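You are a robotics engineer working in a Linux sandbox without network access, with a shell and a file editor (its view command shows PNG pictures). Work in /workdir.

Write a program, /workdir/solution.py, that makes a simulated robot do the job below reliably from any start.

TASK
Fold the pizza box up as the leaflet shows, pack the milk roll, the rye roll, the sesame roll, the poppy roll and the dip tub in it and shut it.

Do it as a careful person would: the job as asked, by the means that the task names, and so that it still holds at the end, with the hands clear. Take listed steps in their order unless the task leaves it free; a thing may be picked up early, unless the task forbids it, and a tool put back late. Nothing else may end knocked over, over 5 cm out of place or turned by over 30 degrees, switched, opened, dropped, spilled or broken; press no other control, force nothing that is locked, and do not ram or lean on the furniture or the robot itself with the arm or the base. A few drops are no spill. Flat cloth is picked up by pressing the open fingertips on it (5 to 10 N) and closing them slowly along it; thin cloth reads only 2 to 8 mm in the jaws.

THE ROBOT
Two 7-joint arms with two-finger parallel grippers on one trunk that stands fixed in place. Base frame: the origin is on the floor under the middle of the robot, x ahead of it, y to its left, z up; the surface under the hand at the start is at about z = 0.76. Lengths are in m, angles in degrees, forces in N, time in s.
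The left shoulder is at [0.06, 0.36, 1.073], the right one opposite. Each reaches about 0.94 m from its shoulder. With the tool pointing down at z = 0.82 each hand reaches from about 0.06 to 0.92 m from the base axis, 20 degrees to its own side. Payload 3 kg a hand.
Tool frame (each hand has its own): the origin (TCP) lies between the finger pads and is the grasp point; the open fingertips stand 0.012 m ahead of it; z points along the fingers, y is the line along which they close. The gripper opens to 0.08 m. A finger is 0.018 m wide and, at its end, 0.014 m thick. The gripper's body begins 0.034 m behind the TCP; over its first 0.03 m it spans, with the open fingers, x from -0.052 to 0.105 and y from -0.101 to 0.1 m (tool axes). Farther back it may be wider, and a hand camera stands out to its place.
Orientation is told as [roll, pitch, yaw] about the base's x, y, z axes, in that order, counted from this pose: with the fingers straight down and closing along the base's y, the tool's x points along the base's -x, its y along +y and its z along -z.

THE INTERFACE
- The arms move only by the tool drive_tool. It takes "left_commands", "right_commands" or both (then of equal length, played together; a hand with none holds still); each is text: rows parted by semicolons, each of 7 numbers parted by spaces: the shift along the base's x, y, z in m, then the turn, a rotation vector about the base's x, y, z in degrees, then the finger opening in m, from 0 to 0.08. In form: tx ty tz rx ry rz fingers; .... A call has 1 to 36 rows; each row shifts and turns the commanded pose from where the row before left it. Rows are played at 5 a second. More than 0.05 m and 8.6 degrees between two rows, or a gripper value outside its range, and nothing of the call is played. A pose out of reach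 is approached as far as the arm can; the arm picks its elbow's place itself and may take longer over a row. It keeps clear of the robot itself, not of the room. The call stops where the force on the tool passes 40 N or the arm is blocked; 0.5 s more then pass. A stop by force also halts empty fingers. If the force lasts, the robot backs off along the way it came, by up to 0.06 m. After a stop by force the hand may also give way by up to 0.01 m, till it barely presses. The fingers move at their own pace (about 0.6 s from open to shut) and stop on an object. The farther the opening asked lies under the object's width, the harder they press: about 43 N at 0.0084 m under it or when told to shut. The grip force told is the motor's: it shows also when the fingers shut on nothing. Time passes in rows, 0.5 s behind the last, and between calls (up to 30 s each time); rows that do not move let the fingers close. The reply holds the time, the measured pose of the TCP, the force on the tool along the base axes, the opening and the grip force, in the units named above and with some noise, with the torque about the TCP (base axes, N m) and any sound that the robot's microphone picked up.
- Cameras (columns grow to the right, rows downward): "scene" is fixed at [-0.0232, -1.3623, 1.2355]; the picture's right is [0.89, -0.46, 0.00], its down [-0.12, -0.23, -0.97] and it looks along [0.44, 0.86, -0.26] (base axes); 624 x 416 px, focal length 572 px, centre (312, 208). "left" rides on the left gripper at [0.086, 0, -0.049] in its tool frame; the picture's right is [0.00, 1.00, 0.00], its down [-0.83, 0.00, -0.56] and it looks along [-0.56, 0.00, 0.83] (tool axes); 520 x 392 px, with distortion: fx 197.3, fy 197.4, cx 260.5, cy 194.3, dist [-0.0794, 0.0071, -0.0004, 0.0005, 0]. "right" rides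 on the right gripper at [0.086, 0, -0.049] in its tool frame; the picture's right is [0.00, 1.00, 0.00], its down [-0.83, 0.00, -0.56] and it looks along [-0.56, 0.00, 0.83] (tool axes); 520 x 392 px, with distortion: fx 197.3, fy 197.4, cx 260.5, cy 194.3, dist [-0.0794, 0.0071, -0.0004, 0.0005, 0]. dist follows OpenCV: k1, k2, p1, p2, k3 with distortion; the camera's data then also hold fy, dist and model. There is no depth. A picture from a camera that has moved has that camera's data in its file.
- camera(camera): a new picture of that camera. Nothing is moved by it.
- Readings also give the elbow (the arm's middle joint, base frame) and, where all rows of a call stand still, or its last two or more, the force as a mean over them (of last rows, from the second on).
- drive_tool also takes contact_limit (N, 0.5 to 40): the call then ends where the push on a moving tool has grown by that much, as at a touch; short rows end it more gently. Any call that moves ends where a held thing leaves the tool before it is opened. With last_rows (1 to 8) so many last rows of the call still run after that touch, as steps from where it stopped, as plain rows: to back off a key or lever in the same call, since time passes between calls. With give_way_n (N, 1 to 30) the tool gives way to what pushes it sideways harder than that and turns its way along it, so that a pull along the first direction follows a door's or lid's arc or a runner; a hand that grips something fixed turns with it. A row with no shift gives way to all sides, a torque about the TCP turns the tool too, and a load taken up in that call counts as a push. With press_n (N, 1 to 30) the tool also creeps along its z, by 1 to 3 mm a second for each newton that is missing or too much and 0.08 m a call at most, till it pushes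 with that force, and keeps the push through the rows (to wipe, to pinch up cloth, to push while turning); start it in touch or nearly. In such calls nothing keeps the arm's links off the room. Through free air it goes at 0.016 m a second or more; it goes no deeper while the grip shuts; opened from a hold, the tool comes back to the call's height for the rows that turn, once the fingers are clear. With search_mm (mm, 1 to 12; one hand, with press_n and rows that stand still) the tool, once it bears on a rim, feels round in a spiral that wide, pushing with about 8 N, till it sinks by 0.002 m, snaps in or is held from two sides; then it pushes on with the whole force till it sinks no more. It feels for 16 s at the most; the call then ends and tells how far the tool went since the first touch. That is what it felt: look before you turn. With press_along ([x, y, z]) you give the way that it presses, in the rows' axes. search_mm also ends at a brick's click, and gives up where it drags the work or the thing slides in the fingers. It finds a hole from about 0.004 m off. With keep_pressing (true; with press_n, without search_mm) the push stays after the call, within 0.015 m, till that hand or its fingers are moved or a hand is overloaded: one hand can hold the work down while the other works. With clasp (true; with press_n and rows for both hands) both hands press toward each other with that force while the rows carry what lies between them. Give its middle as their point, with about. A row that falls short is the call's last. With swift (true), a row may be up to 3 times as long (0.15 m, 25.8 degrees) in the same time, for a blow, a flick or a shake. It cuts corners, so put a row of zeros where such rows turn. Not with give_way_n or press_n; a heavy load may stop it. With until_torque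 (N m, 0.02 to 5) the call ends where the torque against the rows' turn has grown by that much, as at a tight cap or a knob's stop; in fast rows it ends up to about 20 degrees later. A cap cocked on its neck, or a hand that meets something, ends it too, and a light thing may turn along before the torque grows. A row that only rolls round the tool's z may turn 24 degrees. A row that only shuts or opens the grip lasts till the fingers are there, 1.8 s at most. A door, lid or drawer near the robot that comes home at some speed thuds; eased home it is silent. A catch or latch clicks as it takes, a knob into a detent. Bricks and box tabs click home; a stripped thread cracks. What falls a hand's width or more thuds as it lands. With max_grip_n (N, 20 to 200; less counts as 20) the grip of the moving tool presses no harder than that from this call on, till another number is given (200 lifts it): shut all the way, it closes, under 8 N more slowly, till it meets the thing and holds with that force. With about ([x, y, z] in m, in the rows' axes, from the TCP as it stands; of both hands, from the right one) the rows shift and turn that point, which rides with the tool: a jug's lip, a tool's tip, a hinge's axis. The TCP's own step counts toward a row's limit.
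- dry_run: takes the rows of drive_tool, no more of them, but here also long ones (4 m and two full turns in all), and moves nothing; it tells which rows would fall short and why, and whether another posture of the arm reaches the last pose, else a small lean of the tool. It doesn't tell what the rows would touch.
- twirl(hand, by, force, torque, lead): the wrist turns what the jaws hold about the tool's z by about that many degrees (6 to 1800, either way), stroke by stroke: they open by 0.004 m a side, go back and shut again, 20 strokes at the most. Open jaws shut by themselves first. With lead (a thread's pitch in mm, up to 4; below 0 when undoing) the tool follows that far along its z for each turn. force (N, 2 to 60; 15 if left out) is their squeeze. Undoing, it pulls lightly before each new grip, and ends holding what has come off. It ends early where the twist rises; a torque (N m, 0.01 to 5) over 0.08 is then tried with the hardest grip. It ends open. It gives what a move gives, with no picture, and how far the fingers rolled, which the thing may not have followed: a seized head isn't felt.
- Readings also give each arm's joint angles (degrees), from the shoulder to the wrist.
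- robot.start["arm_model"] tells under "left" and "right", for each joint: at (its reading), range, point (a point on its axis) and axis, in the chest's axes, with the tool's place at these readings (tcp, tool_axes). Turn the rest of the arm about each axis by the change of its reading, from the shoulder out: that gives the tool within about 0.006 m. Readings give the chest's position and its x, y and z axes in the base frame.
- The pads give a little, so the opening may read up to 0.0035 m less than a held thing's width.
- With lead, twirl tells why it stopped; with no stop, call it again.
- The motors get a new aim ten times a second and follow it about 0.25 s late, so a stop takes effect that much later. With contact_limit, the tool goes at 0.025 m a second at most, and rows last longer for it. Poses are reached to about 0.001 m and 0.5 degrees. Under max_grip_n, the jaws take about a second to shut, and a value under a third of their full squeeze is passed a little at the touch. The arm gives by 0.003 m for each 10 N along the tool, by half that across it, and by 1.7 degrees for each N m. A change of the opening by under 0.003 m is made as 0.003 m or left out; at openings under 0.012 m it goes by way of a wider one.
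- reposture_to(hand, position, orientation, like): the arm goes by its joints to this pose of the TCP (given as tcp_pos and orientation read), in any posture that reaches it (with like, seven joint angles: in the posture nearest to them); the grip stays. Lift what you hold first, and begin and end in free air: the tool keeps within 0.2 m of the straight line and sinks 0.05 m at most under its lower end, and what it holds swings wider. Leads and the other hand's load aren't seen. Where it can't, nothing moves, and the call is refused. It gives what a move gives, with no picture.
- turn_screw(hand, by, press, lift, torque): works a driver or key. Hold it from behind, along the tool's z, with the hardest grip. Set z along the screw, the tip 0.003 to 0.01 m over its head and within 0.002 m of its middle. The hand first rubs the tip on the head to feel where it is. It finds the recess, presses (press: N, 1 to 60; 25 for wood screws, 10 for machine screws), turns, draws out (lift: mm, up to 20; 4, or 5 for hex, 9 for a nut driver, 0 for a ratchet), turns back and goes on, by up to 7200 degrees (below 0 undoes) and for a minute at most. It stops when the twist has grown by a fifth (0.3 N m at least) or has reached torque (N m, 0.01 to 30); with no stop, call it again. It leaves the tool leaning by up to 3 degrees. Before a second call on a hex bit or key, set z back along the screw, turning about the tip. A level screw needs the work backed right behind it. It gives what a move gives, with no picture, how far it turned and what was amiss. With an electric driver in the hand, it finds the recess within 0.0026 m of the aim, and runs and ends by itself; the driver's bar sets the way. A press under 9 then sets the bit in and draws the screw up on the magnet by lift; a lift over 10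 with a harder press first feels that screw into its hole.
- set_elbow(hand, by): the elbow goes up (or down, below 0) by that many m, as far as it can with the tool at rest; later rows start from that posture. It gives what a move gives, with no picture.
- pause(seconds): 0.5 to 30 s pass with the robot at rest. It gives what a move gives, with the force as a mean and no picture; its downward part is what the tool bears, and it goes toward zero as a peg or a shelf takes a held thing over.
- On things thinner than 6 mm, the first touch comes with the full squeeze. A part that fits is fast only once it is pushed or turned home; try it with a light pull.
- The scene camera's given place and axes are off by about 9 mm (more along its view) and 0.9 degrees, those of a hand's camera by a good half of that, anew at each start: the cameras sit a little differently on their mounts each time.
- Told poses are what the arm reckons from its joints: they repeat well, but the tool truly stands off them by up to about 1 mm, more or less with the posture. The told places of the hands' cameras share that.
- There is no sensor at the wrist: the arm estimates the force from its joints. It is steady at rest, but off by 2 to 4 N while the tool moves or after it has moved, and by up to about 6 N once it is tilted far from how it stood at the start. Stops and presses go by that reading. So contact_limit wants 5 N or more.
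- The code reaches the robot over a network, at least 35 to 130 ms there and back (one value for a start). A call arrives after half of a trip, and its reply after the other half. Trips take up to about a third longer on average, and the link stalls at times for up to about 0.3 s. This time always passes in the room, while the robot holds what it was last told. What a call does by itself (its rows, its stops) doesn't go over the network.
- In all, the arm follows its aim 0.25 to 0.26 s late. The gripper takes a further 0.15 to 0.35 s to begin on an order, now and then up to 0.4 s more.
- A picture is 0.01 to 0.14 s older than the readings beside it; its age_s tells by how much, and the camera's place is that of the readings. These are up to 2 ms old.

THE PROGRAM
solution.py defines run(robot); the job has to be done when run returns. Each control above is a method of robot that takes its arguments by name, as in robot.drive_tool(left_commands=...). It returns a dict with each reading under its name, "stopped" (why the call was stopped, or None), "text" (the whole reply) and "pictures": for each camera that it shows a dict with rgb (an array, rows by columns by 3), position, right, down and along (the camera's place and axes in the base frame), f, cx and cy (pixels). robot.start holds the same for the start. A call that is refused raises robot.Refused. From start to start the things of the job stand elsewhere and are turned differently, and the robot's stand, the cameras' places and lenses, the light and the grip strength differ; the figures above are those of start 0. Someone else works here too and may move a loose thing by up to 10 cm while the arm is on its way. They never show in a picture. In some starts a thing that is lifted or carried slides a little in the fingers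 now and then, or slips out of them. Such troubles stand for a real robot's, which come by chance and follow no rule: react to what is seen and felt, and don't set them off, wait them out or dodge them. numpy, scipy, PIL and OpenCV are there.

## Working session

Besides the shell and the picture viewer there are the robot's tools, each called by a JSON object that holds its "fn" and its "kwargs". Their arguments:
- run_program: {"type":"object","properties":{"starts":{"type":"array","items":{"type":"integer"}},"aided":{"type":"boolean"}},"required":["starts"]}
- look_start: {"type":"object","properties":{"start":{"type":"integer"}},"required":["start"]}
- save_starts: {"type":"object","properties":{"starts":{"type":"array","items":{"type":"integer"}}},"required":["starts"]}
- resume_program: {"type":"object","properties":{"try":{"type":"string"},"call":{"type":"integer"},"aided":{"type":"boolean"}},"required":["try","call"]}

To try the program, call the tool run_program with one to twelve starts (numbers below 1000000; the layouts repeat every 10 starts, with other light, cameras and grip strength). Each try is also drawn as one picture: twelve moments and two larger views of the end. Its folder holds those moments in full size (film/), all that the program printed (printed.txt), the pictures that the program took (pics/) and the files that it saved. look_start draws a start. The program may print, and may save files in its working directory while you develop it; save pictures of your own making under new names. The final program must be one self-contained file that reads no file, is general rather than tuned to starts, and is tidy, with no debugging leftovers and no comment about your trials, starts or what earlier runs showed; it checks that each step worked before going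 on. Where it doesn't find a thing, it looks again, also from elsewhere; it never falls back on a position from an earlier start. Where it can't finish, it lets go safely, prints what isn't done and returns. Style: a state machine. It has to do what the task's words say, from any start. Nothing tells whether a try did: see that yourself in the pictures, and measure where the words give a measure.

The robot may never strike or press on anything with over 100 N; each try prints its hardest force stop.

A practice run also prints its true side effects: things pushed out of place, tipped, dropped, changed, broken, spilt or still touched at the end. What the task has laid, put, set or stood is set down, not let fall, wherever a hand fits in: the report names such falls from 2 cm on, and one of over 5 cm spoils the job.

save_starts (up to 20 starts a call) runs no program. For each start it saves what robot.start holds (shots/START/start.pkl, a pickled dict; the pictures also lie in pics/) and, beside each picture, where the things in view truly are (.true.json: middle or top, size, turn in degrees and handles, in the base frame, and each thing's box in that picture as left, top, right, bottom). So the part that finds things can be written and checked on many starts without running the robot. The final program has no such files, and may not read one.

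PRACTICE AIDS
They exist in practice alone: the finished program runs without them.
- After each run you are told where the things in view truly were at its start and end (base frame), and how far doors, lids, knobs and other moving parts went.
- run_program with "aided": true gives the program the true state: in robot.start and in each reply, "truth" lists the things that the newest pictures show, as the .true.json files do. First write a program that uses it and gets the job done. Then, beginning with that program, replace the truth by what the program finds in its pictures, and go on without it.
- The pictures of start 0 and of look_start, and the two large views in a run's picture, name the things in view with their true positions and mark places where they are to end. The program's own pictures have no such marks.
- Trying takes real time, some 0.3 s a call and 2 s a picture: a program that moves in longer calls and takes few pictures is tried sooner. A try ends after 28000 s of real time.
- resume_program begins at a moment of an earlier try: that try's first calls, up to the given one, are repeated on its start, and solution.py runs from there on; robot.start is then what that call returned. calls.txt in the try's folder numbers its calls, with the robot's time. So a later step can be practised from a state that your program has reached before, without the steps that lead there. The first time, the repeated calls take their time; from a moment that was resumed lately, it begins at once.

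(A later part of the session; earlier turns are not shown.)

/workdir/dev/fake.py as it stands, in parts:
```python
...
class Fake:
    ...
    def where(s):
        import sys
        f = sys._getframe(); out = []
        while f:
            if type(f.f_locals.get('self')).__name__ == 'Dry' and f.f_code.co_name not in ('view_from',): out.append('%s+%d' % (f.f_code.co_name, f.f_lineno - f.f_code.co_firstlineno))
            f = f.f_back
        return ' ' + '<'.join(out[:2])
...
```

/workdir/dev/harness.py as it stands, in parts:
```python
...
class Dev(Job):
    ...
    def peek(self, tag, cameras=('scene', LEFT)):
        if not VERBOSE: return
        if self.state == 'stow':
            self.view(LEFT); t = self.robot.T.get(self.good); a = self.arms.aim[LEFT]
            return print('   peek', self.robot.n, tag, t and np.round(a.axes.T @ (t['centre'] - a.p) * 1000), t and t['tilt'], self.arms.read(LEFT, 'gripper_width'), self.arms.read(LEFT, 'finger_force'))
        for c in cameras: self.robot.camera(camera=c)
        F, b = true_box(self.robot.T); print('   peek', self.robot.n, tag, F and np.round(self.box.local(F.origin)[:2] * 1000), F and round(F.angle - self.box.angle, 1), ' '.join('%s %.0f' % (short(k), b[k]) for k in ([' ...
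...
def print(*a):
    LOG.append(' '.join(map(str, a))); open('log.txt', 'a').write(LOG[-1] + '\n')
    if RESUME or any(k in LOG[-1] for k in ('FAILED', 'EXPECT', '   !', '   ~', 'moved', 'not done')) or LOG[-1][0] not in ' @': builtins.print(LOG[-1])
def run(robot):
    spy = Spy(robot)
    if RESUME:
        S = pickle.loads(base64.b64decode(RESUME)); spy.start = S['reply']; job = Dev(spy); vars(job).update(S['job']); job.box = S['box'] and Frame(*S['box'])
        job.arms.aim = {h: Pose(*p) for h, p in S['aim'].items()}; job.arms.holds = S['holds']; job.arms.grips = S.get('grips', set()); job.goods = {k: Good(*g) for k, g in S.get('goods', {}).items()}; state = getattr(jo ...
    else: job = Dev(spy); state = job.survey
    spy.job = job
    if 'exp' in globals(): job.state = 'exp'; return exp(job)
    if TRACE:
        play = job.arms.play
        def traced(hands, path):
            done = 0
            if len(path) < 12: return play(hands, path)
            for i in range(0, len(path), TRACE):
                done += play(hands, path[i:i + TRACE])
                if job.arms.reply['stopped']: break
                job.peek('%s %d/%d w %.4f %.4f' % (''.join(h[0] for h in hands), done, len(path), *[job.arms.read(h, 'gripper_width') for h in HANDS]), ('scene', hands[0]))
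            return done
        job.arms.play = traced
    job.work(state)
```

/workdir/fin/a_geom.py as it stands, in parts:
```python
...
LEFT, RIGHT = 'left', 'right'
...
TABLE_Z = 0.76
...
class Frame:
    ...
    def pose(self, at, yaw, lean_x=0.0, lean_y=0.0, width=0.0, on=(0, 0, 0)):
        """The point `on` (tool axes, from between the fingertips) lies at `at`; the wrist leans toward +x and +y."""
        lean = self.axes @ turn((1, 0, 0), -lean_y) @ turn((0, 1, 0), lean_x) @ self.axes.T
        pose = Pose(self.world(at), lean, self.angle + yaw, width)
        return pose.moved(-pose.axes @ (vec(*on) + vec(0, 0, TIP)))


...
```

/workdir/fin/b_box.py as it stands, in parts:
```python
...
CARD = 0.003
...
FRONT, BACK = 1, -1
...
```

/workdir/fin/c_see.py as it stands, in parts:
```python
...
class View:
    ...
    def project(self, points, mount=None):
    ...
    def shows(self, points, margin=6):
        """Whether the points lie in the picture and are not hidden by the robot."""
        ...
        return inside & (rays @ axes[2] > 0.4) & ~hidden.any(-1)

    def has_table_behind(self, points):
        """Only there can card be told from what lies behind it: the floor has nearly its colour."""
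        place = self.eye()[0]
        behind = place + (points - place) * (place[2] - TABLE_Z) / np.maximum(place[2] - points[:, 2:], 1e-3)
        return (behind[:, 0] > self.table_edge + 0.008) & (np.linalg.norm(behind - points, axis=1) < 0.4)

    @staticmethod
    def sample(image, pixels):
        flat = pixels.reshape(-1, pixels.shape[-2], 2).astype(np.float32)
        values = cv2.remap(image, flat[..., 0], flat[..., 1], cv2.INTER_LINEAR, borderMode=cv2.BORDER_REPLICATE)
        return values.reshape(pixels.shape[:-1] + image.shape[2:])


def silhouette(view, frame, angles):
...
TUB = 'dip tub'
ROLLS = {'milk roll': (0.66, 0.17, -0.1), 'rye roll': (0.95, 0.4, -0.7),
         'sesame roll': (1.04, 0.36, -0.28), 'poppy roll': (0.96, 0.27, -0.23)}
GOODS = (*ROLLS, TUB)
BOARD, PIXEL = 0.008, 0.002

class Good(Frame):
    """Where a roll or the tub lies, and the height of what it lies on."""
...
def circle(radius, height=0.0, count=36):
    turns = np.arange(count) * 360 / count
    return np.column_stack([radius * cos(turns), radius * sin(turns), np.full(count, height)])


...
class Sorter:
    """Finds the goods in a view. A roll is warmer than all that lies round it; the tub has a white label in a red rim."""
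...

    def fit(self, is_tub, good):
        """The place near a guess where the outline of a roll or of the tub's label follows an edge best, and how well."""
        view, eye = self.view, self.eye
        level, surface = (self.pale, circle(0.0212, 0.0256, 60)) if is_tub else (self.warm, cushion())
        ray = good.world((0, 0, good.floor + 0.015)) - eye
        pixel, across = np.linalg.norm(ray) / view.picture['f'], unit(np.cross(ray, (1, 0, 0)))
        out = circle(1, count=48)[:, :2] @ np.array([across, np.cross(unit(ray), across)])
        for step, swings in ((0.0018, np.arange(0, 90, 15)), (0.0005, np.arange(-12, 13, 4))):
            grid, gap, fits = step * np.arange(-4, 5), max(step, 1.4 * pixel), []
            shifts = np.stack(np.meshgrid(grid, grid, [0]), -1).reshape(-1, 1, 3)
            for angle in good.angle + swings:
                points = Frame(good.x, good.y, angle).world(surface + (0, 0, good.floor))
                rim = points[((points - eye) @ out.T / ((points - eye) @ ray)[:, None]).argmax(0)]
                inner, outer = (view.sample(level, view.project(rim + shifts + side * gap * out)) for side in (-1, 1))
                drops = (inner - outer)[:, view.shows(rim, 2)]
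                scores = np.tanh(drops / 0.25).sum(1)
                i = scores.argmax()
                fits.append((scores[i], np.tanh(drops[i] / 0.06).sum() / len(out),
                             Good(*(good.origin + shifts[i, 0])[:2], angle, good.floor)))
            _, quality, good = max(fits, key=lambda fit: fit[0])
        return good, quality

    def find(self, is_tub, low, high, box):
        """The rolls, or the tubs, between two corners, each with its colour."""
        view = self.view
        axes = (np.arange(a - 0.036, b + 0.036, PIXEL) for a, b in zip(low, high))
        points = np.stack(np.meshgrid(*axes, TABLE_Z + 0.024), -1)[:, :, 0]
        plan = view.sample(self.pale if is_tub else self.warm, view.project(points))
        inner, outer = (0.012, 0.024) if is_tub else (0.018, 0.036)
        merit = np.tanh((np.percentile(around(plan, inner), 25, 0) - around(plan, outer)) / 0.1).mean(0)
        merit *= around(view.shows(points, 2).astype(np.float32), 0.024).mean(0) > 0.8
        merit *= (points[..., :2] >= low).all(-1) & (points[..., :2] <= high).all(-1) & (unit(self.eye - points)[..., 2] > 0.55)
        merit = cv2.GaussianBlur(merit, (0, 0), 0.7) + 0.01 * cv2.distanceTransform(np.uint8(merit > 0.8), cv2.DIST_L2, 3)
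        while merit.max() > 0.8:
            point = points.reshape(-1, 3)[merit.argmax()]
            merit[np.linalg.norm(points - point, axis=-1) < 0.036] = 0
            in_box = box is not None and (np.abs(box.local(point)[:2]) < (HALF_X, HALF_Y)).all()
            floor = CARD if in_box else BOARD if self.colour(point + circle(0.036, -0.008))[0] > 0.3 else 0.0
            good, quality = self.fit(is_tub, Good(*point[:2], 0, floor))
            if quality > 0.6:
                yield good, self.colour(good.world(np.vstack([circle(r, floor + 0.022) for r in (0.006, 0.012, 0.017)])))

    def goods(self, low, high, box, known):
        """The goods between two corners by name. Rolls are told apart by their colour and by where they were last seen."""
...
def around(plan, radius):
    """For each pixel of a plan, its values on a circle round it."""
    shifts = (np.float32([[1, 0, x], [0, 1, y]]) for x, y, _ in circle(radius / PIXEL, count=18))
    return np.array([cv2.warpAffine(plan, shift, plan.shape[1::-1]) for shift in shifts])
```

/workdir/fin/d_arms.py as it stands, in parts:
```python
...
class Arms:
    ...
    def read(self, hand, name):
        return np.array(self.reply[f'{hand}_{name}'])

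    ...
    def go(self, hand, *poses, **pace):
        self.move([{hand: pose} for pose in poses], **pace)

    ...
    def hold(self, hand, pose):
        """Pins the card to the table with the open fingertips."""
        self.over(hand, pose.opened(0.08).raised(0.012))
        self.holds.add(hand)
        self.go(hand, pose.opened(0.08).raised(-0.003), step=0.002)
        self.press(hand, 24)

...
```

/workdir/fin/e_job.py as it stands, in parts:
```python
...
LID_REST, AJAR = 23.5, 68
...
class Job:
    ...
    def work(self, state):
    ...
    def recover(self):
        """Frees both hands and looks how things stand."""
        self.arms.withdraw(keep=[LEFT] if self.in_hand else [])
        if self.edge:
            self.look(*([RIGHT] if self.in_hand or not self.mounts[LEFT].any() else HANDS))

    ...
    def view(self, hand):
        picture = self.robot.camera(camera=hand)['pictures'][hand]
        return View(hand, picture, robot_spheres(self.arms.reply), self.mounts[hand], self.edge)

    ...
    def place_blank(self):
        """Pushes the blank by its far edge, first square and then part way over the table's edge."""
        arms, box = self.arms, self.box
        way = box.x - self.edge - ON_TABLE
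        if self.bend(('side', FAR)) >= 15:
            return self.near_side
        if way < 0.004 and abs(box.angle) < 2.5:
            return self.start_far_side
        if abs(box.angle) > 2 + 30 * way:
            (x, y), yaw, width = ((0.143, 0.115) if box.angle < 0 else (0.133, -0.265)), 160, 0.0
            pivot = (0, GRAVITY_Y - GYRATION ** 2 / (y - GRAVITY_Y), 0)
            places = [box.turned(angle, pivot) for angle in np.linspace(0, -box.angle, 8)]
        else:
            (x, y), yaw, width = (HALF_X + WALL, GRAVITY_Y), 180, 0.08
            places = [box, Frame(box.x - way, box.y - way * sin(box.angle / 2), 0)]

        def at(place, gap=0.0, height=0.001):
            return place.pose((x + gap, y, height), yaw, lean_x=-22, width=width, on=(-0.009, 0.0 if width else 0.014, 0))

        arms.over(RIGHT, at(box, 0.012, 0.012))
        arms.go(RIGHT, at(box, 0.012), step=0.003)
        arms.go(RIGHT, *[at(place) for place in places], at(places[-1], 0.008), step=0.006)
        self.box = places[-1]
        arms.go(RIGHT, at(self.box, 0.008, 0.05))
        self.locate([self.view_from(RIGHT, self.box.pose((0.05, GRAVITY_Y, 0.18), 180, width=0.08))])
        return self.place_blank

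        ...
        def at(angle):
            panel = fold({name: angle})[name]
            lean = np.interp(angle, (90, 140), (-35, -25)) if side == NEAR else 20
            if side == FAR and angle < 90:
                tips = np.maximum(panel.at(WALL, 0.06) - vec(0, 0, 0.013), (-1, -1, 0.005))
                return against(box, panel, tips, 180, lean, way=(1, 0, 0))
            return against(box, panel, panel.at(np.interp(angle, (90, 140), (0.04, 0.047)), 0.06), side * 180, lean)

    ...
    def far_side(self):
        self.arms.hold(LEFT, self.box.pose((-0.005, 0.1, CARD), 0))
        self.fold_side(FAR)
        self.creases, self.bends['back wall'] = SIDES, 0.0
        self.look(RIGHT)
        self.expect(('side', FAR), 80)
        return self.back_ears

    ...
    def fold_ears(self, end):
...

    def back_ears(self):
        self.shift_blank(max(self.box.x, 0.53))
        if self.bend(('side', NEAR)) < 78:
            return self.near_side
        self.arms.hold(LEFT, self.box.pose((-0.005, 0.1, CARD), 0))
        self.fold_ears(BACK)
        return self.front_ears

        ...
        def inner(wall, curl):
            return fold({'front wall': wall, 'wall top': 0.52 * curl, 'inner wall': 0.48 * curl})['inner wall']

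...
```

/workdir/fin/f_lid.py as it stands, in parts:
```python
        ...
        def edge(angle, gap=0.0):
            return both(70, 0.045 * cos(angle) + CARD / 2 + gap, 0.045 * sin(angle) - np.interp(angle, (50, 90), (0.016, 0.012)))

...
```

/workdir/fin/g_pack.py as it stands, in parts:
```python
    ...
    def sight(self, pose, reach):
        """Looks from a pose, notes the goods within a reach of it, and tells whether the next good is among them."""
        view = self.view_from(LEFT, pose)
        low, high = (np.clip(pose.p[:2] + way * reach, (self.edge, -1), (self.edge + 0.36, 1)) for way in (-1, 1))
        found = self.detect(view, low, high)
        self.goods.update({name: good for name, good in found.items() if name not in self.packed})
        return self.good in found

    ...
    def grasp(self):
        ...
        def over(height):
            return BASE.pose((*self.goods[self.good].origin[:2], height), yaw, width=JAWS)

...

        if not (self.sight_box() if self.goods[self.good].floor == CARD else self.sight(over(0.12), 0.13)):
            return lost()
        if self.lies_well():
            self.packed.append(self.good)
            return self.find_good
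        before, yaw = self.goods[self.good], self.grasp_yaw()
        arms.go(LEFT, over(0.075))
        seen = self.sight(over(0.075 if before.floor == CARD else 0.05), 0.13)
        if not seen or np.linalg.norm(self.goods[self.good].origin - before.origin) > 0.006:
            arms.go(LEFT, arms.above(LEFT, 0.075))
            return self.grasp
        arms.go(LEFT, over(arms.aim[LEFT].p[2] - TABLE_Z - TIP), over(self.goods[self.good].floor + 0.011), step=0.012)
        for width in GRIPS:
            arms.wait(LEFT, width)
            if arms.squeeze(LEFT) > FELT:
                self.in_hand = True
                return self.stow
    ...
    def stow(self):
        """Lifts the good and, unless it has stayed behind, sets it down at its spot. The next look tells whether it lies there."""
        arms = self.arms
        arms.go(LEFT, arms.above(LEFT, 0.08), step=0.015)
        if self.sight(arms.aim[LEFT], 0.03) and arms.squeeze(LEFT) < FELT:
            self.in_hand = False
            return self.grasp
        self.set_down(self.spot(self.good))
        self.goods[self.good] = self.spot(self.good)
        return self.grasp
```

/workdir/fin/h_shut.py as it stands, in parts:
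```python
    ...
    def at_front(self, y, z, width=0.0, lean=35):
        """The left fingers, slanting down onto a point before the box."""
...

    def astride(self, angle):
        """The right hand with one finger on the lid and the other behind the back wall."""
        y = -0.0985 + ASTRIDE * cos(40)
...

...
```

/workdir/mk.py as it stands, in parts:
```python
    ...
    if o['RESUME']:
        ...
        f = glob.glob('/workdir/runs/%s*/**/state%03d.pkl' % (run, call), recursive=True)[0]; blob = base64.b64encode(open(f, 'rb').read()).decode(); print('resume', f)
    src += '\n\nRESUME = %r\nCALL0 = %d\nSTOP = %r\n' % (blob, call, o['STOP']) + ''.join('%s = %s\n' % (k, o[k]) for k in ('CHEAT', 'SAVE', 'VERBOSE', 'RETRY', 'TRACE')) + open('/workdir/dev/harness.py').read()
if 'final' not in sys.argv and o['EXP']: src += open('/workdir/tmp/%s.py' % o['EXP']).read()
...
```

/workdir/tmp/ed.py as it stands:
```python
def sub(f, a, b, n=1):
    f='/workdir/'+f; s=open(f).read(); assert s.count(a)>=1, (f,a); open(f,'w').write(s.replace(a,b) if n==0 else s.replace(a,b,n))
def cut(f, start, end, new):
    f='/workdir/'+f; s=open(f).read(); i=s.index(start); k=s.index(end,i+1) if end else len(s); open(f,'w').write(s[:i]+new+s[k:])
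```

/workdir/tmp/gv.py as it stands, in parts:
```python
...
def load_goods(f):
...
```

View /workdir/tmp/v.png

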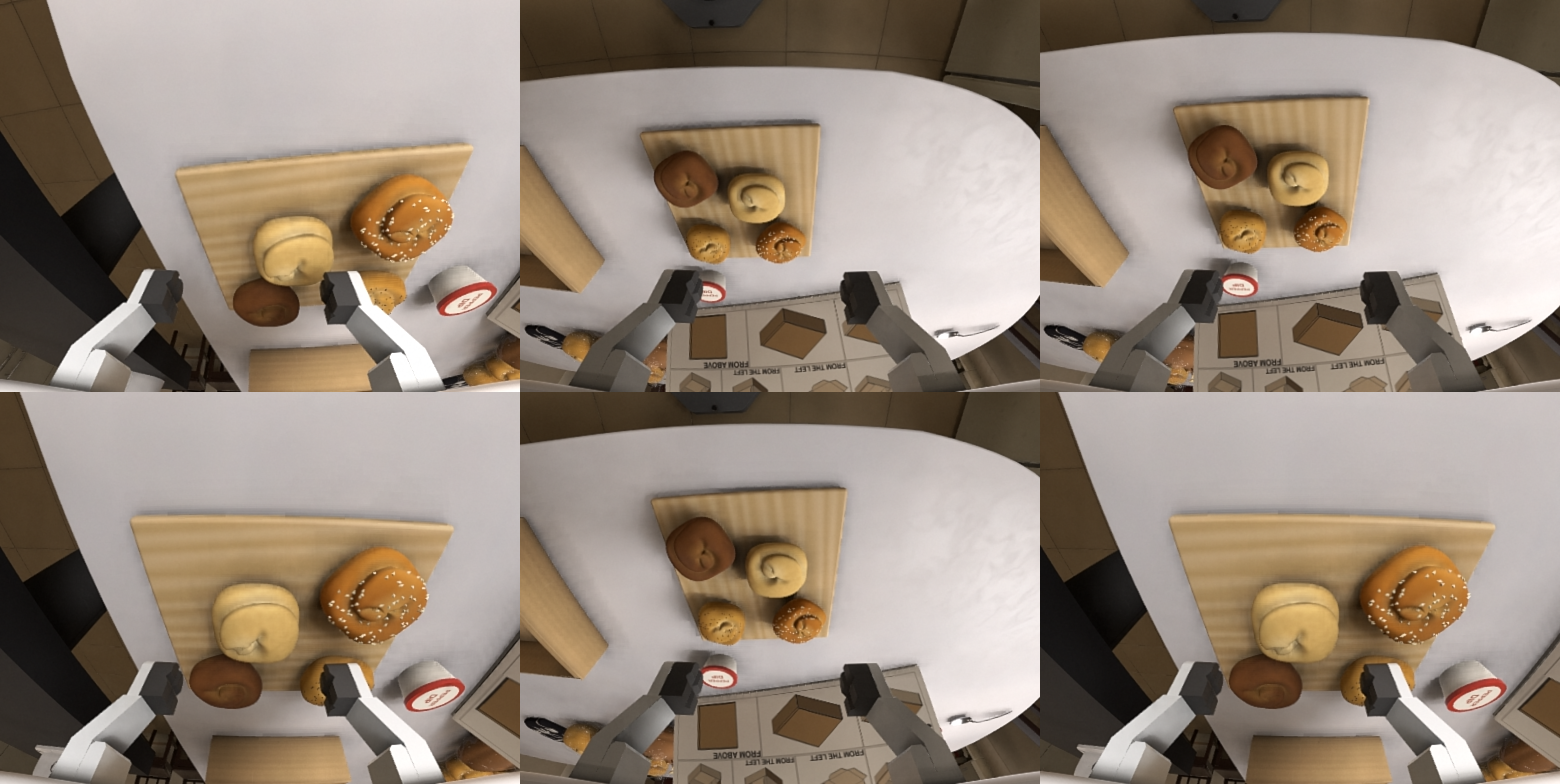

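```bash
cd /workdir; cat tmp/gv.py; ls runs/*/goods*.pkl | wc -l; ls runs/*/goods*.pkl | cut -d/ -f2 | uniq -c | tr '\n' ' '; nproc
```

```text
exec(open('/workdir/tmp/vt.py').read())
def load_goods(f):
    d=pickle.load(open(f,'rb')); d['V']=View(*d['view'],0); d['F']=d['box'] and Frame(d['box']['x'],d['box']['y'],d['box']['angle']); return d
def sheet(ims,n=3,name='/workdir/tmp/v.png'):
    ims=list(ims)
    while len(ims)%n: ims.append(ims[0]*0)
    cv2.imwrite(name,np.vstack([np.hstack(ims[i:i+n]) for i in range(0,len(ims),n)]))
515
      1 046_start6      29 047_start3       1 051_start0      21 051_start1      23 051_start2      23 051_start5      39 056_start0       1 056_start4      39 056_start6      39 056_start9       1 066_start6       3 067_start6       4 068_start6      27 071_start1      34 071_start2       1 071_start4      41 071_start5      22 075_start10      25 075_start12      24 075_start14      26 075_start16      22 075_start19      22 075_start3      22 075_start7      25 075_start8 2
```

```bash
cd /workdir; cat > tmp/g2.py <<'E'
exec(open('/workdir/tmp/gv.py').read())
from collections import defaultdict
for r in sorted(glob.glob('/workdir/runs/0[57][156]_*')):
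    R=defaultdict(list)
    for f in sorted(glob.glob(r+'/goods*.pkl')):
        d=load_goods(f); v=d['V']; S=Sorter(v)
        if d['state'] in ('stow','tuck_flap'): continue
        for n,t in d['true'].items():
            c=np.array(t['centre'])
            if n==TUB or np.linalg.norm(c[:2]-d['hand'][0][:2])>0.13: continue
            p=c+circle(0.015,0.011)
            if not v.shows(p).all(): continue
            R[n].append(np.percentile(v.sample(S.warm,v.project(p)[None])[0],25))
            o=v.sample(S.warm,v.project(c+circle(0.036,0.003))[None])[0]
            R['card' if t['foot_top_z'][0]<0.766 else 'board'].append(np.percentile(o,60))
    if R: print(r.split('/')[-1],' '.join('%s %.2f-%.2f'%(n[:5],np.percentile(R[n],5),np.percentile(R[n],95)) for n in ('board','card',*ROLLS) if R[n]))
E
python tmp/g2.py
```

```text
Traceback (most recent call last):
  File "/workdir/tmp/g2.py", line 10, in <module>
    if n==TUB or np.linalg.norm(c[:2]-d['hand'][0][:2])>0.13: continue
                                      ~^^^^^^^^
KeyError: 'hand'
```

```bash
cd /workdir; sed -i "s/d=load_goods(f); v=d\['V'\]; S=Sorter(v)/d=load_goods(f); v=d['V']; S=Sorter(v)\n        if 'hand' not in d: continue/" tmp/g2.py; python tmp/g2.py
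```

```text
056_start0 board 0.32-0.43 card 0.34-0.45 milk  0.60-0.65 rye r 0.67-0.81 sesam 0.69-0.98 poppy 0.71-0.88
056_start4 board 0.30-0.34 milk  0.47-0.47 rye r 0.67-0.67 sesam 0.86-0.86 poppy 0.83-0.83
056_start6 board 0.28-0.44 card 0.26-0.39 milk  0.57-0.61 rye r 0.58-0.77 sesam 0.78-1.00 poppy 0.71-0.85
056_start9 board 0.30-0.39 card 0.34-0.42 milk  0.56-0.63 rye r 0.65-0.72 sesam 0.76-0.89 poppy 0.72-0.91
071_start1 board 0.32-0.43 card 0.32-0.37 milk  0.55-0.61 rye r 0.54-0.72 sesam 0.79-1.02 poppy 0.71-0.86
071_start2 board 0.35-0.49 card 0.35-0.47 milk  0.62-0.68 rye r 0.65-0.80 sesam 0.77-0.99 poppy 0.77-0.93
071_start4 board 0.30-0.34 milk  0.48-0.48 rye r 0.66-0.66 sesam 0.82-0.82 poppy 0.83-0.83
071_start5 board 0.36-0.43 card 0.37-0.41 milk  0.61-0.67 rye r 0.70-0.79 sesam 0.82-1.06 poppy 0.84-0.97
075_start10 board 0.30-0.40 card 0.32-0.41 milk  0.58-0.61 rye r 0.52-0.74 sesam 0.94-1.00 poppy 0.80-0.88
075_start12 board 0.35-0.44 card 0.33-0.46 milk  0.62-0.67 rye r 0.68-0.77 sesam 0.60-1.01 poppy 0.77-0.89
075_start14 board 0.35-0.42 card 0.32-0.43 milk  0.60-0.64 rye r 0.66-0.78 sesam 0.62-1.00 poppy 0.73-0.84
075_start16 board 0.33-0.43 milk  0.59-0.61 rye r 0.59-0.72 sesam 0.81-1.03 poppy 0.76-0.81
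075_start19 board 0.32-0.40 card 0.31-0.39 milk  0.58-0.61 rye r 0.47-0.73 sesam 0.80-0.91 poppy 0.70-0.90
075_start3 board 0.32-0.45 card 0.36-0.47 milk  0.62-0.66 rye r 0.63-0.79 sesam 0.65-1.04 poppy 0.80-0.96
075_start7 board 0.30-0.41 card 0.26-0.39 milk  0.57-0.60 rye r 0.54-0.74 sesam 0.81-0.98 poppy 0.76-0.88
075_start8 board 0.33-0.40 card 0.32-0.44 milk  0.60-0.66 rye r 0.62-0.76 sesam 0.60-1.03 poppy 0.71-0.89
```

```bash
cd /workdir; cat > tmp/g3.py <<'E'
exec(open('/workdir/tmp/gv.py').read())
from multiprocessing import Pool
def one(f):
    d=load_goods(f); v=d['V']
    if 'hand' not in d or d['state']=='tuck_flap': return []
    S=Sorter(v); reach={'survey_goods':.3,'find_good':.22,'stow':.03}.get(d['state'],.13); p=d['hand'][0][:2]; e=d['edge']
    low,high=(np.clip(p+w*reach,(e,-1),(e+.36,1)) for w in (-1,1))
    T={n:Good(*t['centre'][:2],t['yaw'],round(t['foot_top_z'][0]-TABLE_Z,3)) for n,t in d['true'].items()}
    known={} if d['state']=='survey_goods' else {n:g for n,g in T.items() if n!=d['good'] or g.floor==CARD}
    R=S.goods(low,high,None if d['state']=='survey_goods' else d['F'],known); out=[]; tag=f.split('/')[-2]+'/'+f[-7:-4]+' '+d['state']
    for n in GOODS:
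        t,g=T.get(n),R.get(n)
        if n in d['packed']: continue
        if g and (not t or np.linalg.norm(g.origin-t.origin)>0.008): out.append(('FALSE',tag,n,np.round(g.origin[:2],3),t and np.round(t.origin[:2],3)))
        elif g: out.append(('ok',tag,n,np.linalg.norm(g.origin-t.origin),n==d['good']))
        elif t and t.floor<.01 and (t.origin[:2]>low).all() and (t.origin[:2]<high).all(): out.append(('MISS' if n==d['good'] or d['state']=='survey_goods' else 'miss',tag,n))
    return out
if __name__=='__main__':
    O=sum(Pool(2).map(one,sorted(glob.glob('/workdir/runs/*/goods*.pkl'))),[])
    print(Counter(o[0] for o in O)); E=np.array([o[3] for o in O if o[0]=='ok' and o[4]])*1000; print('target err',np.round(np.percentile(E,(50,90,99,100)),1))
    for o in O:
        if o[0] in('FALSE','MISS'): print(*o)
E
time python tmp/g3.py | cut -c1-120
```

```text
Counter({'ok': 473, 'miss': 144, 'FALSE': 14, 'MISS': 12})
target err [1.1 1.9 2.8 3.9]
FALSE 056_start0/016 survey_goods milk roll [0.467 0.114] [0.475 0.112]
FALSE 056_start0/016 survey_goods rye roll [0.48  0.032] [0.489 0.03 ]
FALSE 056_start0/016 survey_goods sesame roll [0.551 0.127] [0.56  0.127]
FALSE 056_start0/016 survey_goods poppy roll [0.563 0.046] [0.574 0.044]
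FALSE 056_start0/016 survey_goods dip tub [0.656 0.04 ] [0.669 0.04 ]
FALSE 056_start4/016 survey_goods milk roll [0.496 0.069] [0.487 0.072]
FALSE 056_start4/016 survey_goods rye roll [ 0.496 -0.014] [ 0.487 -0.012]
FALSE 056_start4/016 survey_goods sesame roll [0.581 0.069] [0.573 0.072]
FALSE 071_start1/016 survey_goods milk roll [0.477 0.226] [0.487 0.222]
FALSE 071_start1/016 survey_goods rye roll [0.477 0.139] [0.487 0.138]
FALSE 071_start1/016 survey_goods sesame roll [0.566 0.227] [0.573 0.222]
FALSE 071_start4/016 survey_goods milk roll [0.496 0.07 ] [0.487 0.072]
FALSE 071_start4/016 survey_goods rye roll [ 0.496 -0.013] [ 0.487 -0.012]
FALSE 071_start4/016 survey_goods sesame roll [0.581 0.069] [0.573 0.072]
MISS 075_start16/262 grasp milk roll
MISS 075_start16/265 grasp milk roll
MISS 075_start16/275 grasp milk roll
MISS 075_start16/281 grasp milk roll
MISS 075_start16/287 grasp milk roll
MISS 075_start16/293 grasp milk roll
MISS 075_start16/299 grasp milk roll
MISS 075_start16/305 grasp milk roll
MISS 075_start16/311 grasp milk roll
MISS 075_start16/317 grasp milk roll
MISS 075_start16/323 grasp milk roll
MISS 075_start16/329 grasp milk roll
real	0m13.845s
user	0m25.564s
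sys	0m0.938s
```

```bash
cd /workdir; sed -i "s/np.linalg.norm(g.origin-t.origin)>0.008)/np.linalg.norm(g.origin-t.origin)>(0.016 if d['state']=='survey_goods' else 0.006))/" tmp/g3.py; cat > tmp/e.py <<'E'
exec(open('/workdir/tmp/ed.py').read())
sub('fin/c_see.py','''        merit = np.tanh((np.percentile(around(plan, inner), 25, 0) - around(plan, outer)) / 0.1).mean(0)
''','''        merit = self.contrast(np.percentile(around(plan, inner), 25, 0), around(plan, outer), 0.1, 0)
''')
sub('fin/c_see.py','''                drops = (inner - outer)[:, view.shows(rim, 2)]
                scores = np.tanh(drops / 0.25).sum(1)
                i = scores.argmax()
                fits.append((scores[i], np.tanh(drops[i] / 0.06).sum() / len(out),
                             Good(*(good.origin + shifts[i, 0])[:2], angle, good.floor)))
''','''                shown = view.shows(rim, 2)
                scores = self.contrast(inner * shown, outer * shown, 0.25)
                i = scores.argmax()
                fits.append((scores[i], self.contrast(inner[i] * shown, outer[i] * shown, 0.06),
                             Good(*(good.origin + shifts[i, 0])[:2], angle, good.floor)))
''')
sub('fin/c_see.py','''    def fit(self, is_tub, good):''','''    @staticmethod
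    def contrast(inner, outer, scale, axis=-1):
        """How far the level drops outward all round, from -1 to 1. Where another roll borders, it counts a little in favour."""
        drops = np.tanh((inner - outer) / scale)
        return np.where(outer > ROLL_WARMTH, np.maximum(drops, NB), drops).mean(axis)

    def fit(self, is_tub, good):''')
sub('fin/c_see.py','''BOARD, PIXEL = 0.008, 0.002''','''BOARD, PIXEL, ROLL_WARMTH = 0.008, 0.002, 0.6
import os; NB=float(os.environ.get('NB',0.3)); TH=float(os.environ.get('TH',0.8))''')
sub('fin/c_see.py','merit > 0.8','merit > TH'); sub('fin/c_see.py','merit.max() > 0.8','merit.max() > TH')
E
python tmp/e.py; for a in "0 0.8" "0 0.7" "0.3 0.7" "0 0.6" "0.3 0.6"; do set -- $a; echo NB $1 TH $2; NB=$1 TH=$2 python tmp/g3.py | cut -c1-120 | head -8; done
```

```text
NB 0 TH 0.8
Counter({'ok': 499, 'miss': 143, 'MISS': 1})
target err [1.  1.9 2.8 3.9]
MISS 075_start16/262 grasp milk roll
NB 0 TH 0.7
Counter({'ok': 499, 'miss': 143, 'FALSE': 1, 'MISS': 1})
target err [1.1 1.9 2.8 3.9]
FALSE 075_start12/367 stow sesame roll [0.558 0.155] [0.522 0.174]
MISS 075_start16/262 grasp milk roll
NB 0.3 TH 0.7
Counter({'ok': 498, 'miss': 143, 'FALSE': 7, 'MISS': 1})
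target err [1.  1.9 2.8 3.9]
FALSE 075_start10/335 stow sesame roll [0.597 0.1  ] [0.561 0.127]
FALSE 075_start12/367 stow sesame roll [0.558 0.155] [0.522 0.174]
FALSE 075_start14/322 grasp poppy roll [0.561 0.031] [ 0.573 -0.012]
FALSE 075_start14/347 stow sesame roll [0.58  0.027] [0.55  0.052]
MISS 075_start16/262 grasp milk roll
FALSE 075_start19/339 stow sesame roll [0.707 0.178] [0.67  0.202]
NB 0 TH 0.6
Counter({'ok': 500, 'miss': 142, 'FALSE': 5, 'MISS': 1})
target err [1.  1.9 2.8 3.6]
FALSE 075_start10/335 stow sesame roll [0.598 0.105] [0.561 0.127]
FALSE 075_start12/367 stow sesame roll [0.558 0.155] [0.522 0.174]
FALSE 075_start14/347 stow sesame roll [0.582 0.027] [0.55  0.052]
MISS 075_start16/262 grasp milk roll
FALSE 075_start19/339 stow sesame roll [0.707 0.178] [0.67  0.202]
FALSE 075_start7/342 stow sesame roll [0.608 0.196] [0.574 0.222]
NB 0.3 TH 0.6
Counter({'ok': 499, 'miss': 142, 'FALSE': 5, 'MISS': 1})
target err [1.1 2.  2.8 3.6]
FALSE 075_start10/335 stow sesame roll [0.596 0.1  ] [0.561 0.127]
FALSE 075_start12/367 stow sesame roll [0.558 0.155] [0.522 0.174]
FALSE 075_start14/322 grasp poppy roll [0.561 0.031] [ 0.573 -0.012]
FALSE 075_start14/347 stow sesame roll [0.58  0.027] [0.55  0.052]
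MISS 075_start16/262 grasp milk roll
FALSE 075_start7/342 stow sesame roll [0.608 0.196] [0.574 0.222]
```

```bash
cd /workdir; cat > tmp/e.py <<'E'
exec(open('/workdir/tmp/ed.py').read())
sub('fin/c_see.py','''
import os; NB=float(os.environ.get('NB',0.3)); TH=float(os.environ.get('TH',0.8))''','')
sub('fin/c_see.py','merit > TH','merit > 0.75'); sub('fin/c_see.py','merit.max() > TH','merit.max() > 0.75')
sub('fin/c_see.py','np.maximum(drops, NB)','np.maximum(drops, 0)')
sub('fin/c_see.py','Where another roll borders, it counts a little in favour.','A rise to another roll does not count against it.')
sub('fin/g_pack.py','self.sight(arms.aim[LEFT], 0.03)','self.sight(arms.aim[LEFT], 0.012)')
sub('fin/g_pack.py','''        seen = self.sight(over(0.075 if before.floor == CARD else 0.05), 0.13)
        if not seen or''','''        seen = any(self.sight(over(height), 0.13) for height in (0.075 if before.floor == CARD else 0.05, 0.09, 0.12))
        if not seen or''')
sub('fin/e_job.py','''        self.arms.hold(LEFT, self.box.pose((-0.005, 0.1, CARD), 0))
        self.fold_ears(BACK)
''','''        self.arms.hold(LEFT, self.box.pose((-0.005, 0.1, CARD), 0))
        self.arms.hold(RIGHT, self.box.pose((0, -0.18, CARD), 90))
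        self.fold_ears(BACK)
''')
sub('fin/e_job.py','''    def back_ears(self):
''','''    def back_ears(self):
        """The lid is pressed flat first, or an ear would catch on its edge."""
''')
E
python tmp/e.py; sed -i "s/'stow':.03/'stow':.012/" tmp/g3.py; python tmp/g3.py; python dev/dry.py 0123456789 | grep -v 'inner_wall\|lock_tabs\|^time\|=='; python mk.py RESUME=075_start14@23 STOP=start_far_side RETRY=0 TRACE=3
```

```text
Counter({'ok': 499, 'miss': 143, 'MISS': 1})
target err [1.1 1.9 2.8 3.9]
MISS 075_start16/262 grasp milk roll
flap         | ml=8(j4 flap+13)
flap         | ml=8(j4 flap+13)
flap         | ml=8(j4 flap+13)
flap         | ml=8(j4 flap+13)
flap         | ml=8(j4 flap+13)
flap         | ml=8(j4 flap+13)
flap         | ml=8(j4 flap+13)
flap         | ml=8(j4 flap+13)
resume /workdir/runs/075_start14/state023.pkl
```

{"fn": "resume_program", "kwargs": {"try": "075_start14", "call": 23, "aided": true}}

```text
start 14: the program ran to its end; ended at 57 s after 26 calls; force stops 0; side effects: none; picture: runs/076_start14/film.png
truly, at the start (base frame, m): pizza box middle [0.563, -0.32, 0.761], turned -164.0 degrees; milk roll middle [0.487, 0.072, 0.782], turned -90.0 degrees; pizza box inside top [0.564, -0.322, 0.763], turned -164.0 degrees; rye roll middle [0.487, -0.012, 0.781], turned -65.0 degrees; sesame roll middle [0.573, 0.072, 0.781], turned -40.0 degrees; poppy roll middle [0.573, -0.012, 0.781], turned -15.0 degrees; dip tub middle [0.666, -0.012, 0.773], turned -77.0 degrees; pizza box back wall middle [0.596, -0.439, 0.761], turned to -0.0 degrees (shut 90.0, open 0.0); pizza box right back ear middle [0.482, -0.47, 0.761], turned to 0.0 degrees (shut 90.0, open 0.0); pizza box right side middle [0.449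, -0.352, 0.761], turned to 0.0 degrees (shut 90.0, open 0.0); pizza box left back ear middle [0.71, -0.407, 0.761], turned to 0.0 degrees (shut 90.0, open 0.0); pizza box lid middle [0.628, -0.553, 0.761], turned to 0.0 degrees (shut 90.0, open 0.0); pizza box right lid wing middle [0.525, -0.585, 0.761], turned to 0.0 degrees (shut 90.0, open 0.0); pizza box left side middle [0.677, -0.288, 0.761], turned to 0.0 degrees (shut 90.0, open 0.0); pizza box right front ear middle [0.417, -0.234, 0.761], turned to -0.0 degrees (shut 90.0, open 0.0); pizza box front wall middle [0.53, -0.201, 0.761], turned to -0.0 degrees (shut 90.0, open 0.0)
truly, at the end (base frame, m): pizza box middle [0.448, -0.324, 0.762], turned -179.0 degrees; milk roll middle [0.487, 0.072, 0.782], turned -90.0 degrees; pizza box inside top [0.448, -0.325, 0.763], turned -179.0 degrees; rye roll middle [0.487, -0.012, 0.781], turned -65.0 degrees; sesame roll middle [0.573, 0.072, 0.781], turned -40.0 degrees; poppy roll middle [0.573, -0.012, 0.781], turned -15.0 degrees; dip tub middle [0.666, -0.012, 0.773], turned -77.0 degrees; pizza box back wall middle [0.45, -0.447, 0.762], turned to -0.0 degrees (shut 90.0, open 0.0); pizza box left back ear middle [0.568, -0.444, 0.762], turned to -0.0 degrees (shut 90.0, open 0.0); pizza box left side middle [0.566, -0.321, 0.762], turned to -0.1 degrees (shut 90.0, open 0.0); pizza box right back ear middle [0.332, -0.448, 0.762], turned to 0.0 degrees (shut 90.0, open 0.0); pizza box lid middle [0.453, -0.565, 0.762], turned to 0.0 degrees (shut 90.0, open 0.0); pizza box left lid wing middle [0.561, -0.566, 0.762], turned to -0.0 degrees (shut 90.0, open 0.0); pizza box right side middle [0.33, -0.326, 0.761], turned to 0.0 degrees (shut 90.0, open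 0.0); pizza box front wall middle [0.446, -0.2, 0.762], turned to 0.0 degrees (shut 90.0, open 0.0); pizza box left front ear middle [0.564, -0.199, 0.762], turned to 0.0 degrees (shut 90.0, open 0.0)
truly, parts that move: pizza box back wall turns from 90 (shut) to 0 (open) degrees: -0 at the start, -0 to -0 on the way, -0 at the end; pizza box right back ear turns from 90 (shut) to 0 (open) degrees: 0 at the start, 0 to 0 on the way, 0 at the end; pizza box right side turns from 90 (shut) to 0 (open) degrees: 0 at the start, 0 to 0 on the way, 0 at the end; pizza box left back ear turns from 90 (shut) to 0 (open) degrees: 0 at the start, 0 to 0 on the way, -0 at the end; pizza box lid turns from 90 (shut) to 0 (open) degrees: 0 at the start, 0 to 0 on the way, 0 at the end; pizza box right lid wing turns from 90 (shut) to 0 (open) degrees: 0 at the start, 0 to 0 on the way, 0 at the end; pizza box left side turns from 90 (shut) to 0 (open) degrees: 0 at the start, -0.1 to 0 on the way, -0.1 at the end; pizza box right front ear turns from 90 (shut) to 0 (open) degrees: -0 at the start, -0 to -0 on the way, -0 at the end
@23 place_blank
   peek 28 r 3/19 w 0.0801 0.0801 [-6. -1.] 0.1  [ 0.  1. -1.] [2. 1. 0.]
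   peek 31 r 6/19 w 0.0801 0.0798 [-24.  -2.] 0.4  [ 0.  0. -1.] [2. 2. 2.]
   peek 34 r 9/19 w 0.0801 0.0801 [-42.  -2.] -0.0  [ 1.  0. -1.] [-0.  0.  3.]
   peek 37 r 12/19 w 0.0801 0.0798 [-58.  -1.] -0.5  [ 1.  0. -1.] [1. 2. 1.]
   peek 40 r 15/19 w 0.0801 0.0801 [-75.  -1.] -1.0  [ 1.  0. -1.] [ 2.  1. -0.]
   peek 43 r 18/19 w 0.0801 0.0801 [-86.  -1.] -1.1  [ 1.  0. -1.] [-1.  2. -0.]
   peek 46 r 19/19 w 0.0801 0.0801 [-86.  -1.] -1.1  [ 1. -0. -2.] [-0.  2. -0.]
   look 49 (0.448 -0.324 1.0) err -0.0 -0.1 -0.1 133/137 | 
@49 place_blank
@49 start_far_side
```

```bash
cd /workdir; cat > tmp/e.py <<'E'
exec(open('/workdir/tmp/ed.py').read())
sub('fin/e_job.py','at(places[-1], 0.008), step=0.006)','at(places[-1], 0.008, 0.005), step=0.006)')
E
python tmp/e.py; cat > tmp/x10.py <<'E'

def exp(job):
    arms = job.arms
    arms.go(LEFT, job.at_front(0.16, 0.14, lean=0))
    arms.go(RIGHT, job.astride(55), job.astride(AJAR), step=0.002)
    job.peek('ajar')
    job.recover()
    job.peek('sprung')
    job.work(job.raise_lid)
E
python mk.py RESUME=056_start6@404 EXP=x10 RETRY=0
```

```text
resume /workdir/runs/056_start6/state404.pkl
```

{"fn": "resume_program", "kwargs": {"try": "056_start6", "call": 404, "aided": true}}

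```text
start 6: the program ran to its end; ended at 800 s after 27 calls; force stops 1, the hardest at 45 N; side effects: roll box back is still touched; roll box lid is still touched; picture: runs/077_start6/film.png
truly, at the start (base frame, m): pizza box middle [0.552, -0.187, 0.761], turned 150.0 degrees; milk roll middle [0.435, 0.242, 0.782], turned -88.0 degrees; pizza box inside top [0.551, -0.189, 0.763], turned 150.0 degrees; rye roll middle [0.439, 0.158, 0.781], turned -63.0 degrees; sesame roll middle [0.521, 0.246, 0.781], turned -38.0 degrees; poppy roll middle [0.525, 0.162, 0.781], turned -13.0 degrees; dip tub middle [0.625, 0.14, 0.773], turned -90.0 degrees; pizza box leaflet middle [0.78, 0.26, 0.893], turned -75.0 degrees; bread board middle [0.48, 0.202, 0.764], turned -88.0 degrees; pizza box right side middle [0.449, -0.129, 0.761], turned to 0.0 degrees (shut 90.0, open 0.0); pizza box back wall middle [0.491, -0.295, 0.761], turned to -0.0 degrees (shut 90.0, open 0.0); pizza box front wall middle [0.613, -0.08, 0.761], turned to -0.0 degrees (shut 90.0, open 0.0); pizza box right back ear middle [0.389, -0.236, 0.761], turned to 0.0 degrees (shut 90.0, open 0.0); pizza box left side middle [0.655, -0.246, 0.761], turned to 0.0 degrees (shut 90.0, open 0.0); pizza box right front ear middle [0.51, -0.023, 0.761], turned to -0.0 degrees (shut 90.0, open 0.0); pizza box wall top middle [0.628, -0.054, 0.761], turned to -0.0 degrees (shut 90.0, open 0.0)
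truly, at the end (base frame, m): pizza box middle [0.507, -0.116, 0.761], turned -179.0 degrees; milk roll middle [0.455, -0.146, 0.777], turned 5.0 degrees; pizza box inside top [0.507, -0.118, 0.763], turned -179.0 degrees; rye roll middle [0.537, -0.172, 0.776], turned 179.0 degrees; sesame roll middle [0.561, -0.083, 0.776], turned -2.0 degrees; poppy roll middle [0.476, -0.062, 0.776], turned -90.0 degrees; dip tub middle [0.508, -0.115, 0.776], turned -94.0 degrees; pizza box back wall middle [0.508, -0.215, 0.788], turned to 84.7 degrees (shut 90.0, open 0.0); pizza box lid middle [0.507, -0.145, 0.87], turned to 57.8 degrees (shut 90.0, open 0.0); pizza box left back ear middle [0.57, -0.209, 0.788], turned to 89.3 degrees (shut 90.0, open 0.0); pizza box right back ear middle [0.446, -0.211, 0.788], turned to 89.3 degrees (shut 90.0, open 0.0); pizza box lid flap middle [0.506, -0.051, 0.921], turned to 49.7 degrees (shut 90.0, open 0.0); pizza box left lid wing middle [0.593, -0.128, 0.856], turned to 91.1 degrees (shut 90.0, open 0.0); pizza box right lid wing middle [0.42, -0.131, 0.856], turned to 91.0 degrees (shut 90.0, open 0.0); pizza box wall top middle [0.505, -0.023, 0.815], turned to 84.0 degrees (shut 90.0, open 0.0); pizza box left side middle [0.598, -0.115, 0.788], turned to 89.8 degrees (shut 90.0, open 0.0)
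truly, parts that move: pizza box right side turns from 90 (shut) to 0 (open) degrees: 0 at the start, 0 to 89.8 on the way, 89.7 at the end; pizza box back wall turns from 90 (shut) to 0 (open) degrees: -0 at the start, -0 to 90.5 on the way, 84.7 at the end; pizza box front wall turns from 90 (shut) to 0 (open) degrees: -0 at the start, -0 to 89.5 on the way, 89.5 at the end; pizza box right back ear turns from 90 (shut) to 0 (open) degrees: 0 at the start, 0 to 90 on the way, 89.3 at the end; pizza box left side turns from 90 (shut) to 0 (open) degrees: 0 at the start, 0 to 89.8 on the way, 89.8 at the end; pizza box right front ear turns from 90 (shut) to 0 (open) degrees: -0 at the start, -0 to 89.6 on the way, 89.6 at the end; pizza box wall top turns from 90 (shut) to 0 (open) degrees: -0 at the start, -0 to 84.1 on the way, 84 at the end; pizza box lid turns from 90 (shut) to 0 (open) degrees: 52.2 at the start, 36.4 to 69 on the way, 57.8 at the end
   peek 408 ajar [5. 2.] -0.2 bw 90 lid 68 flap 50 wn 92 wf 92 [ 4.  2. -0.] [2. 2. 5.]
   look 417 (0.506 -0.118 0.2) err 0.3 0.8 0.4 277/288 | bw 47/? lid 38/36 flap 52/50
   peek 419 sprung [-0. -1.] -0.4 lid 36 flap 50 wn 92 wf 92 [3. 2. 1.] [1. 2. 1.]
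@419 raise_lid
   look 424 (0.506 -0.118 0.2) err 0.2 0.9 0.5 266/276 | bw 47/? lid 38/36
@429 tuck_flap
   ! 431 tuck_flap stopped in row 9 (right hand): the force on the tool passed its limit at 45 N (the reading
   FAILED stopped in row 9 (right hand): the force on the tool passed its limit at 45 N (the readings are from after the stop)
```

```bash
cd /workdir; python mk.py RESUME=056_start6@404 EXP=x10 RETRY=0 TRACE=3; ls runs/077_start6/film runs/077_start6/pics | grep png | tr '\n' ' '
```

```text
resume /workdir/runs/056_start6/state404.pkl
00_754s.png 01_754s.png 02_760s.png 03_760s.png 04_760s.png 05_760s.png 06_776s.png 07_776s.png 08_776s.png 09_776s.png 10_800s.png 11_800s.png 458_scene.png 459_left.png 467_left.png 468_right.png 469_scene.png 470_left.png 474_left.png 475_right.png 
```

{"fn": "resume_program", "kwargs": {"try": "056_start6", "call": 404, "aided": true}}

```text
start 6: the program ran to its end; ended at 800 s after 27 calls; force stops 1, the hardest at 42 N; side effects: roll box lid is still touched; picture: runs/078_start6/film.png
truly, at the start (base frame, m): pizza box middle [0.552, -0.187, 0.761], turned 150.0 degrees; milk roll middle [0.435, 0.242, 0.782], turned -88.0 degrees; pizza box inside top [0.551, -0.189, 0.763], turned 150.0 degrees; rye roll middle [0.439, 0.158, 0.781], turned -63.0 degrees; sesame roll middle [0.521, 0.246, 0.781], turned -38.0 degrees; poppy roll middle [0.525, 0.162, 0.781], turned -13.0 degrees; dip tub middle [0.625, 0.14, 0.773], turned -90.0 degrees; pizza box leaflet middle [0.78, 0.26, 0.893], turned -75.0 degrees; bread board middle [0.48, 0.202, 0.764], turned -88.0 degrees; pizza box right side middle [0.449, -0.129, 0.761], turned to 0.0 degrees (shut 90.0, open 0.0); pizza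 box back wall middle [0.491, -0.295, 0.761], turned to -0.0 degrees (shut 90.0, open 0.0); pizza box front wall middle [0.613, -0.08, 0.761], turned to -0.0 degrees (shut 90.0, open 0.0); pizza box right back ear middle [0.389, -0.236, 0.761], turned to 0.0 degrees (shut 90.0, open 0.0); pizza box left side middle [0.655, -0.246, 0.761], turned to 0.0 degrees (shut 90.0, open 0.0); pizza box right front ear middle [0.51, -0.023, 0.761], turned to -0.0 degrees (shut 90.0, open 0.0); pizza box wall top middle [0.628, -0.054, 0.761], turned to -0.0 degrees (shut 90.0, open 0.0)
truly, at the end (base frame, m): pizza box middle [0.507, -0.114, 0.761], turned -179.0 degrees; milk roll middle [0.456, -0.144, 0.777], turned 5.0 degrees; pizza box inside top [0.507, -0.116, 0.763], turned -179.0 degrees; rye roll middle [0.538, -0.169, 0.776], turned 180.0 degrees; sesame roll middle [0.562, -0.081, 0.776], turned -1.0 degrees; poppy roll middle [0.477, -0.06, 0.776], turned -90.0 degrees; dip tub middle [0.508, -0.114, 0.776], turned -93.0 degrees; pizza box back wall middle [0.509, -0.215, 0.788], turned to 82.3 degrees (shut 90.0, open 0.0); pizza box lid middle [0.508, -0.146, 0.87], turned to 59.8 degrees (shut 90.0, open 0.0); pizza box right back ear middle [0.447, -0.209, 0.788], turned to 89.1 degrees (shut 90.0, open 0.0); pizza box left back ear middle [0.571, -0.207, 0.788], turned to 89.1 degrees (shut 90.0, open 0.0); pizza box lid flap middle [0.506, -0.052, 0.922], turned to 49.7 degrees (shut 90.0, open 0.0); pizza box right lid wing middle [0.421, -0.132, 0.856], turned to 91.6 degrees (shut 90.0, open 0.0); pizza box left lid wing middle [0.594, -0.129, 0.856], turned to 91.8 degrees (shut 90.0, open 0.0); pizza box wall top middle [0.506, -0.021, 0.815], turned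 to 84.1 degrees (shut 90.0, open 0.0); pizza box right side middle [0.416, -0.116, 0.788], turned to 89.7 degrees (shut 90.0, open 0.0)
truly, parts that move: pizza box right side turns from 90 (shut) to 0 (open) degrees: 0 at the start, 0 to 89.8 on the way, 89.7 at the end; pizza box back wall turns from 90 (shut) to 0 (open) degrees: -0 at the start, -0 to 90.5 on the way, 82.3 at the end; pizza box front wall turns from 90 (shut) to 0 (open) degrees: -0 at the start, -0 to 89.5 on the way, 89.5 at the end; pizza box right back ear turns from 90 (shut) to 0 (open) degrees: 0 at the start, 0 to 90 on the way, 89.1 at the end; pizza box left side turns from 90 (shut) to 0 (open) degrees: 0 at the start, 0 to 89.8 on the way, 89.8 at the end; pizza box right front ear turns from 90 (shut) to 0 (open) degrees: -0 at the start, -0 to 89.6 on the way, 89.6 at the end; pizza box wall top turns from 90 (shut) to 0 (open) degrees: -0 at the start, -0 to 84.1 on the way, 84.1 at the end; pizza box lid turns from 90 (shut) to 0 (open) degrees: 52.2 at the start, 36.4 to 69 on the way, 59.8 at the end
   peek 408 ajar [5. 2.] -0.2 bw 90 lid 68 flap 50 wn 92 wf 92 [ 4.  2. -0.] [2. 2. 5.]
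   look 417 (0.506 -0.118 0.1) err 0.3 0.5 0.6 280/289 | bw 47/? lid 38/36 flap 52/50
   peek 419 sprung [-0. -1.] -0.6 lid 36 flap 50 wn 92 wf 92 [ 3.  0. -1.] [1. 1. 1.]
@419 raise_lid
   look 424 (0.506 -0.118 0.1) err 0.2 0.3 0.6 264/274 | bw 47/? lid 38/36
@429 tuck_flap
   ! 431 tuck_flap stopped in row 9 (right hand): the force on the tool passed its limit at 42 N (the reading
   FAILED stopped in row 9 (right hand): the force on the tool passed its limit at 42 N (the readings are from after the stop)
```

```bash
cd /workdir; cat > tmp/e.py <<'E'
exec(open('/workdir/tmp/ed.py').read())
sub('dev/harness.py',"""    if 'exp' in globals(): job.state = 'exp'; return exp(job)
""","")
sub('dev/harness.py',"""    job.work(state)""","""    if 'exp' in globals(): job.state = 'exp'; return exp(job)
    job.work(state)""")
E
python tmp/e.py; python mk.py RESUME=056_start6@404 EXP=x10 RETRY=0 TRACE=3
```

```text
resume /workdir/runs/056_start6/state404.pkl
```

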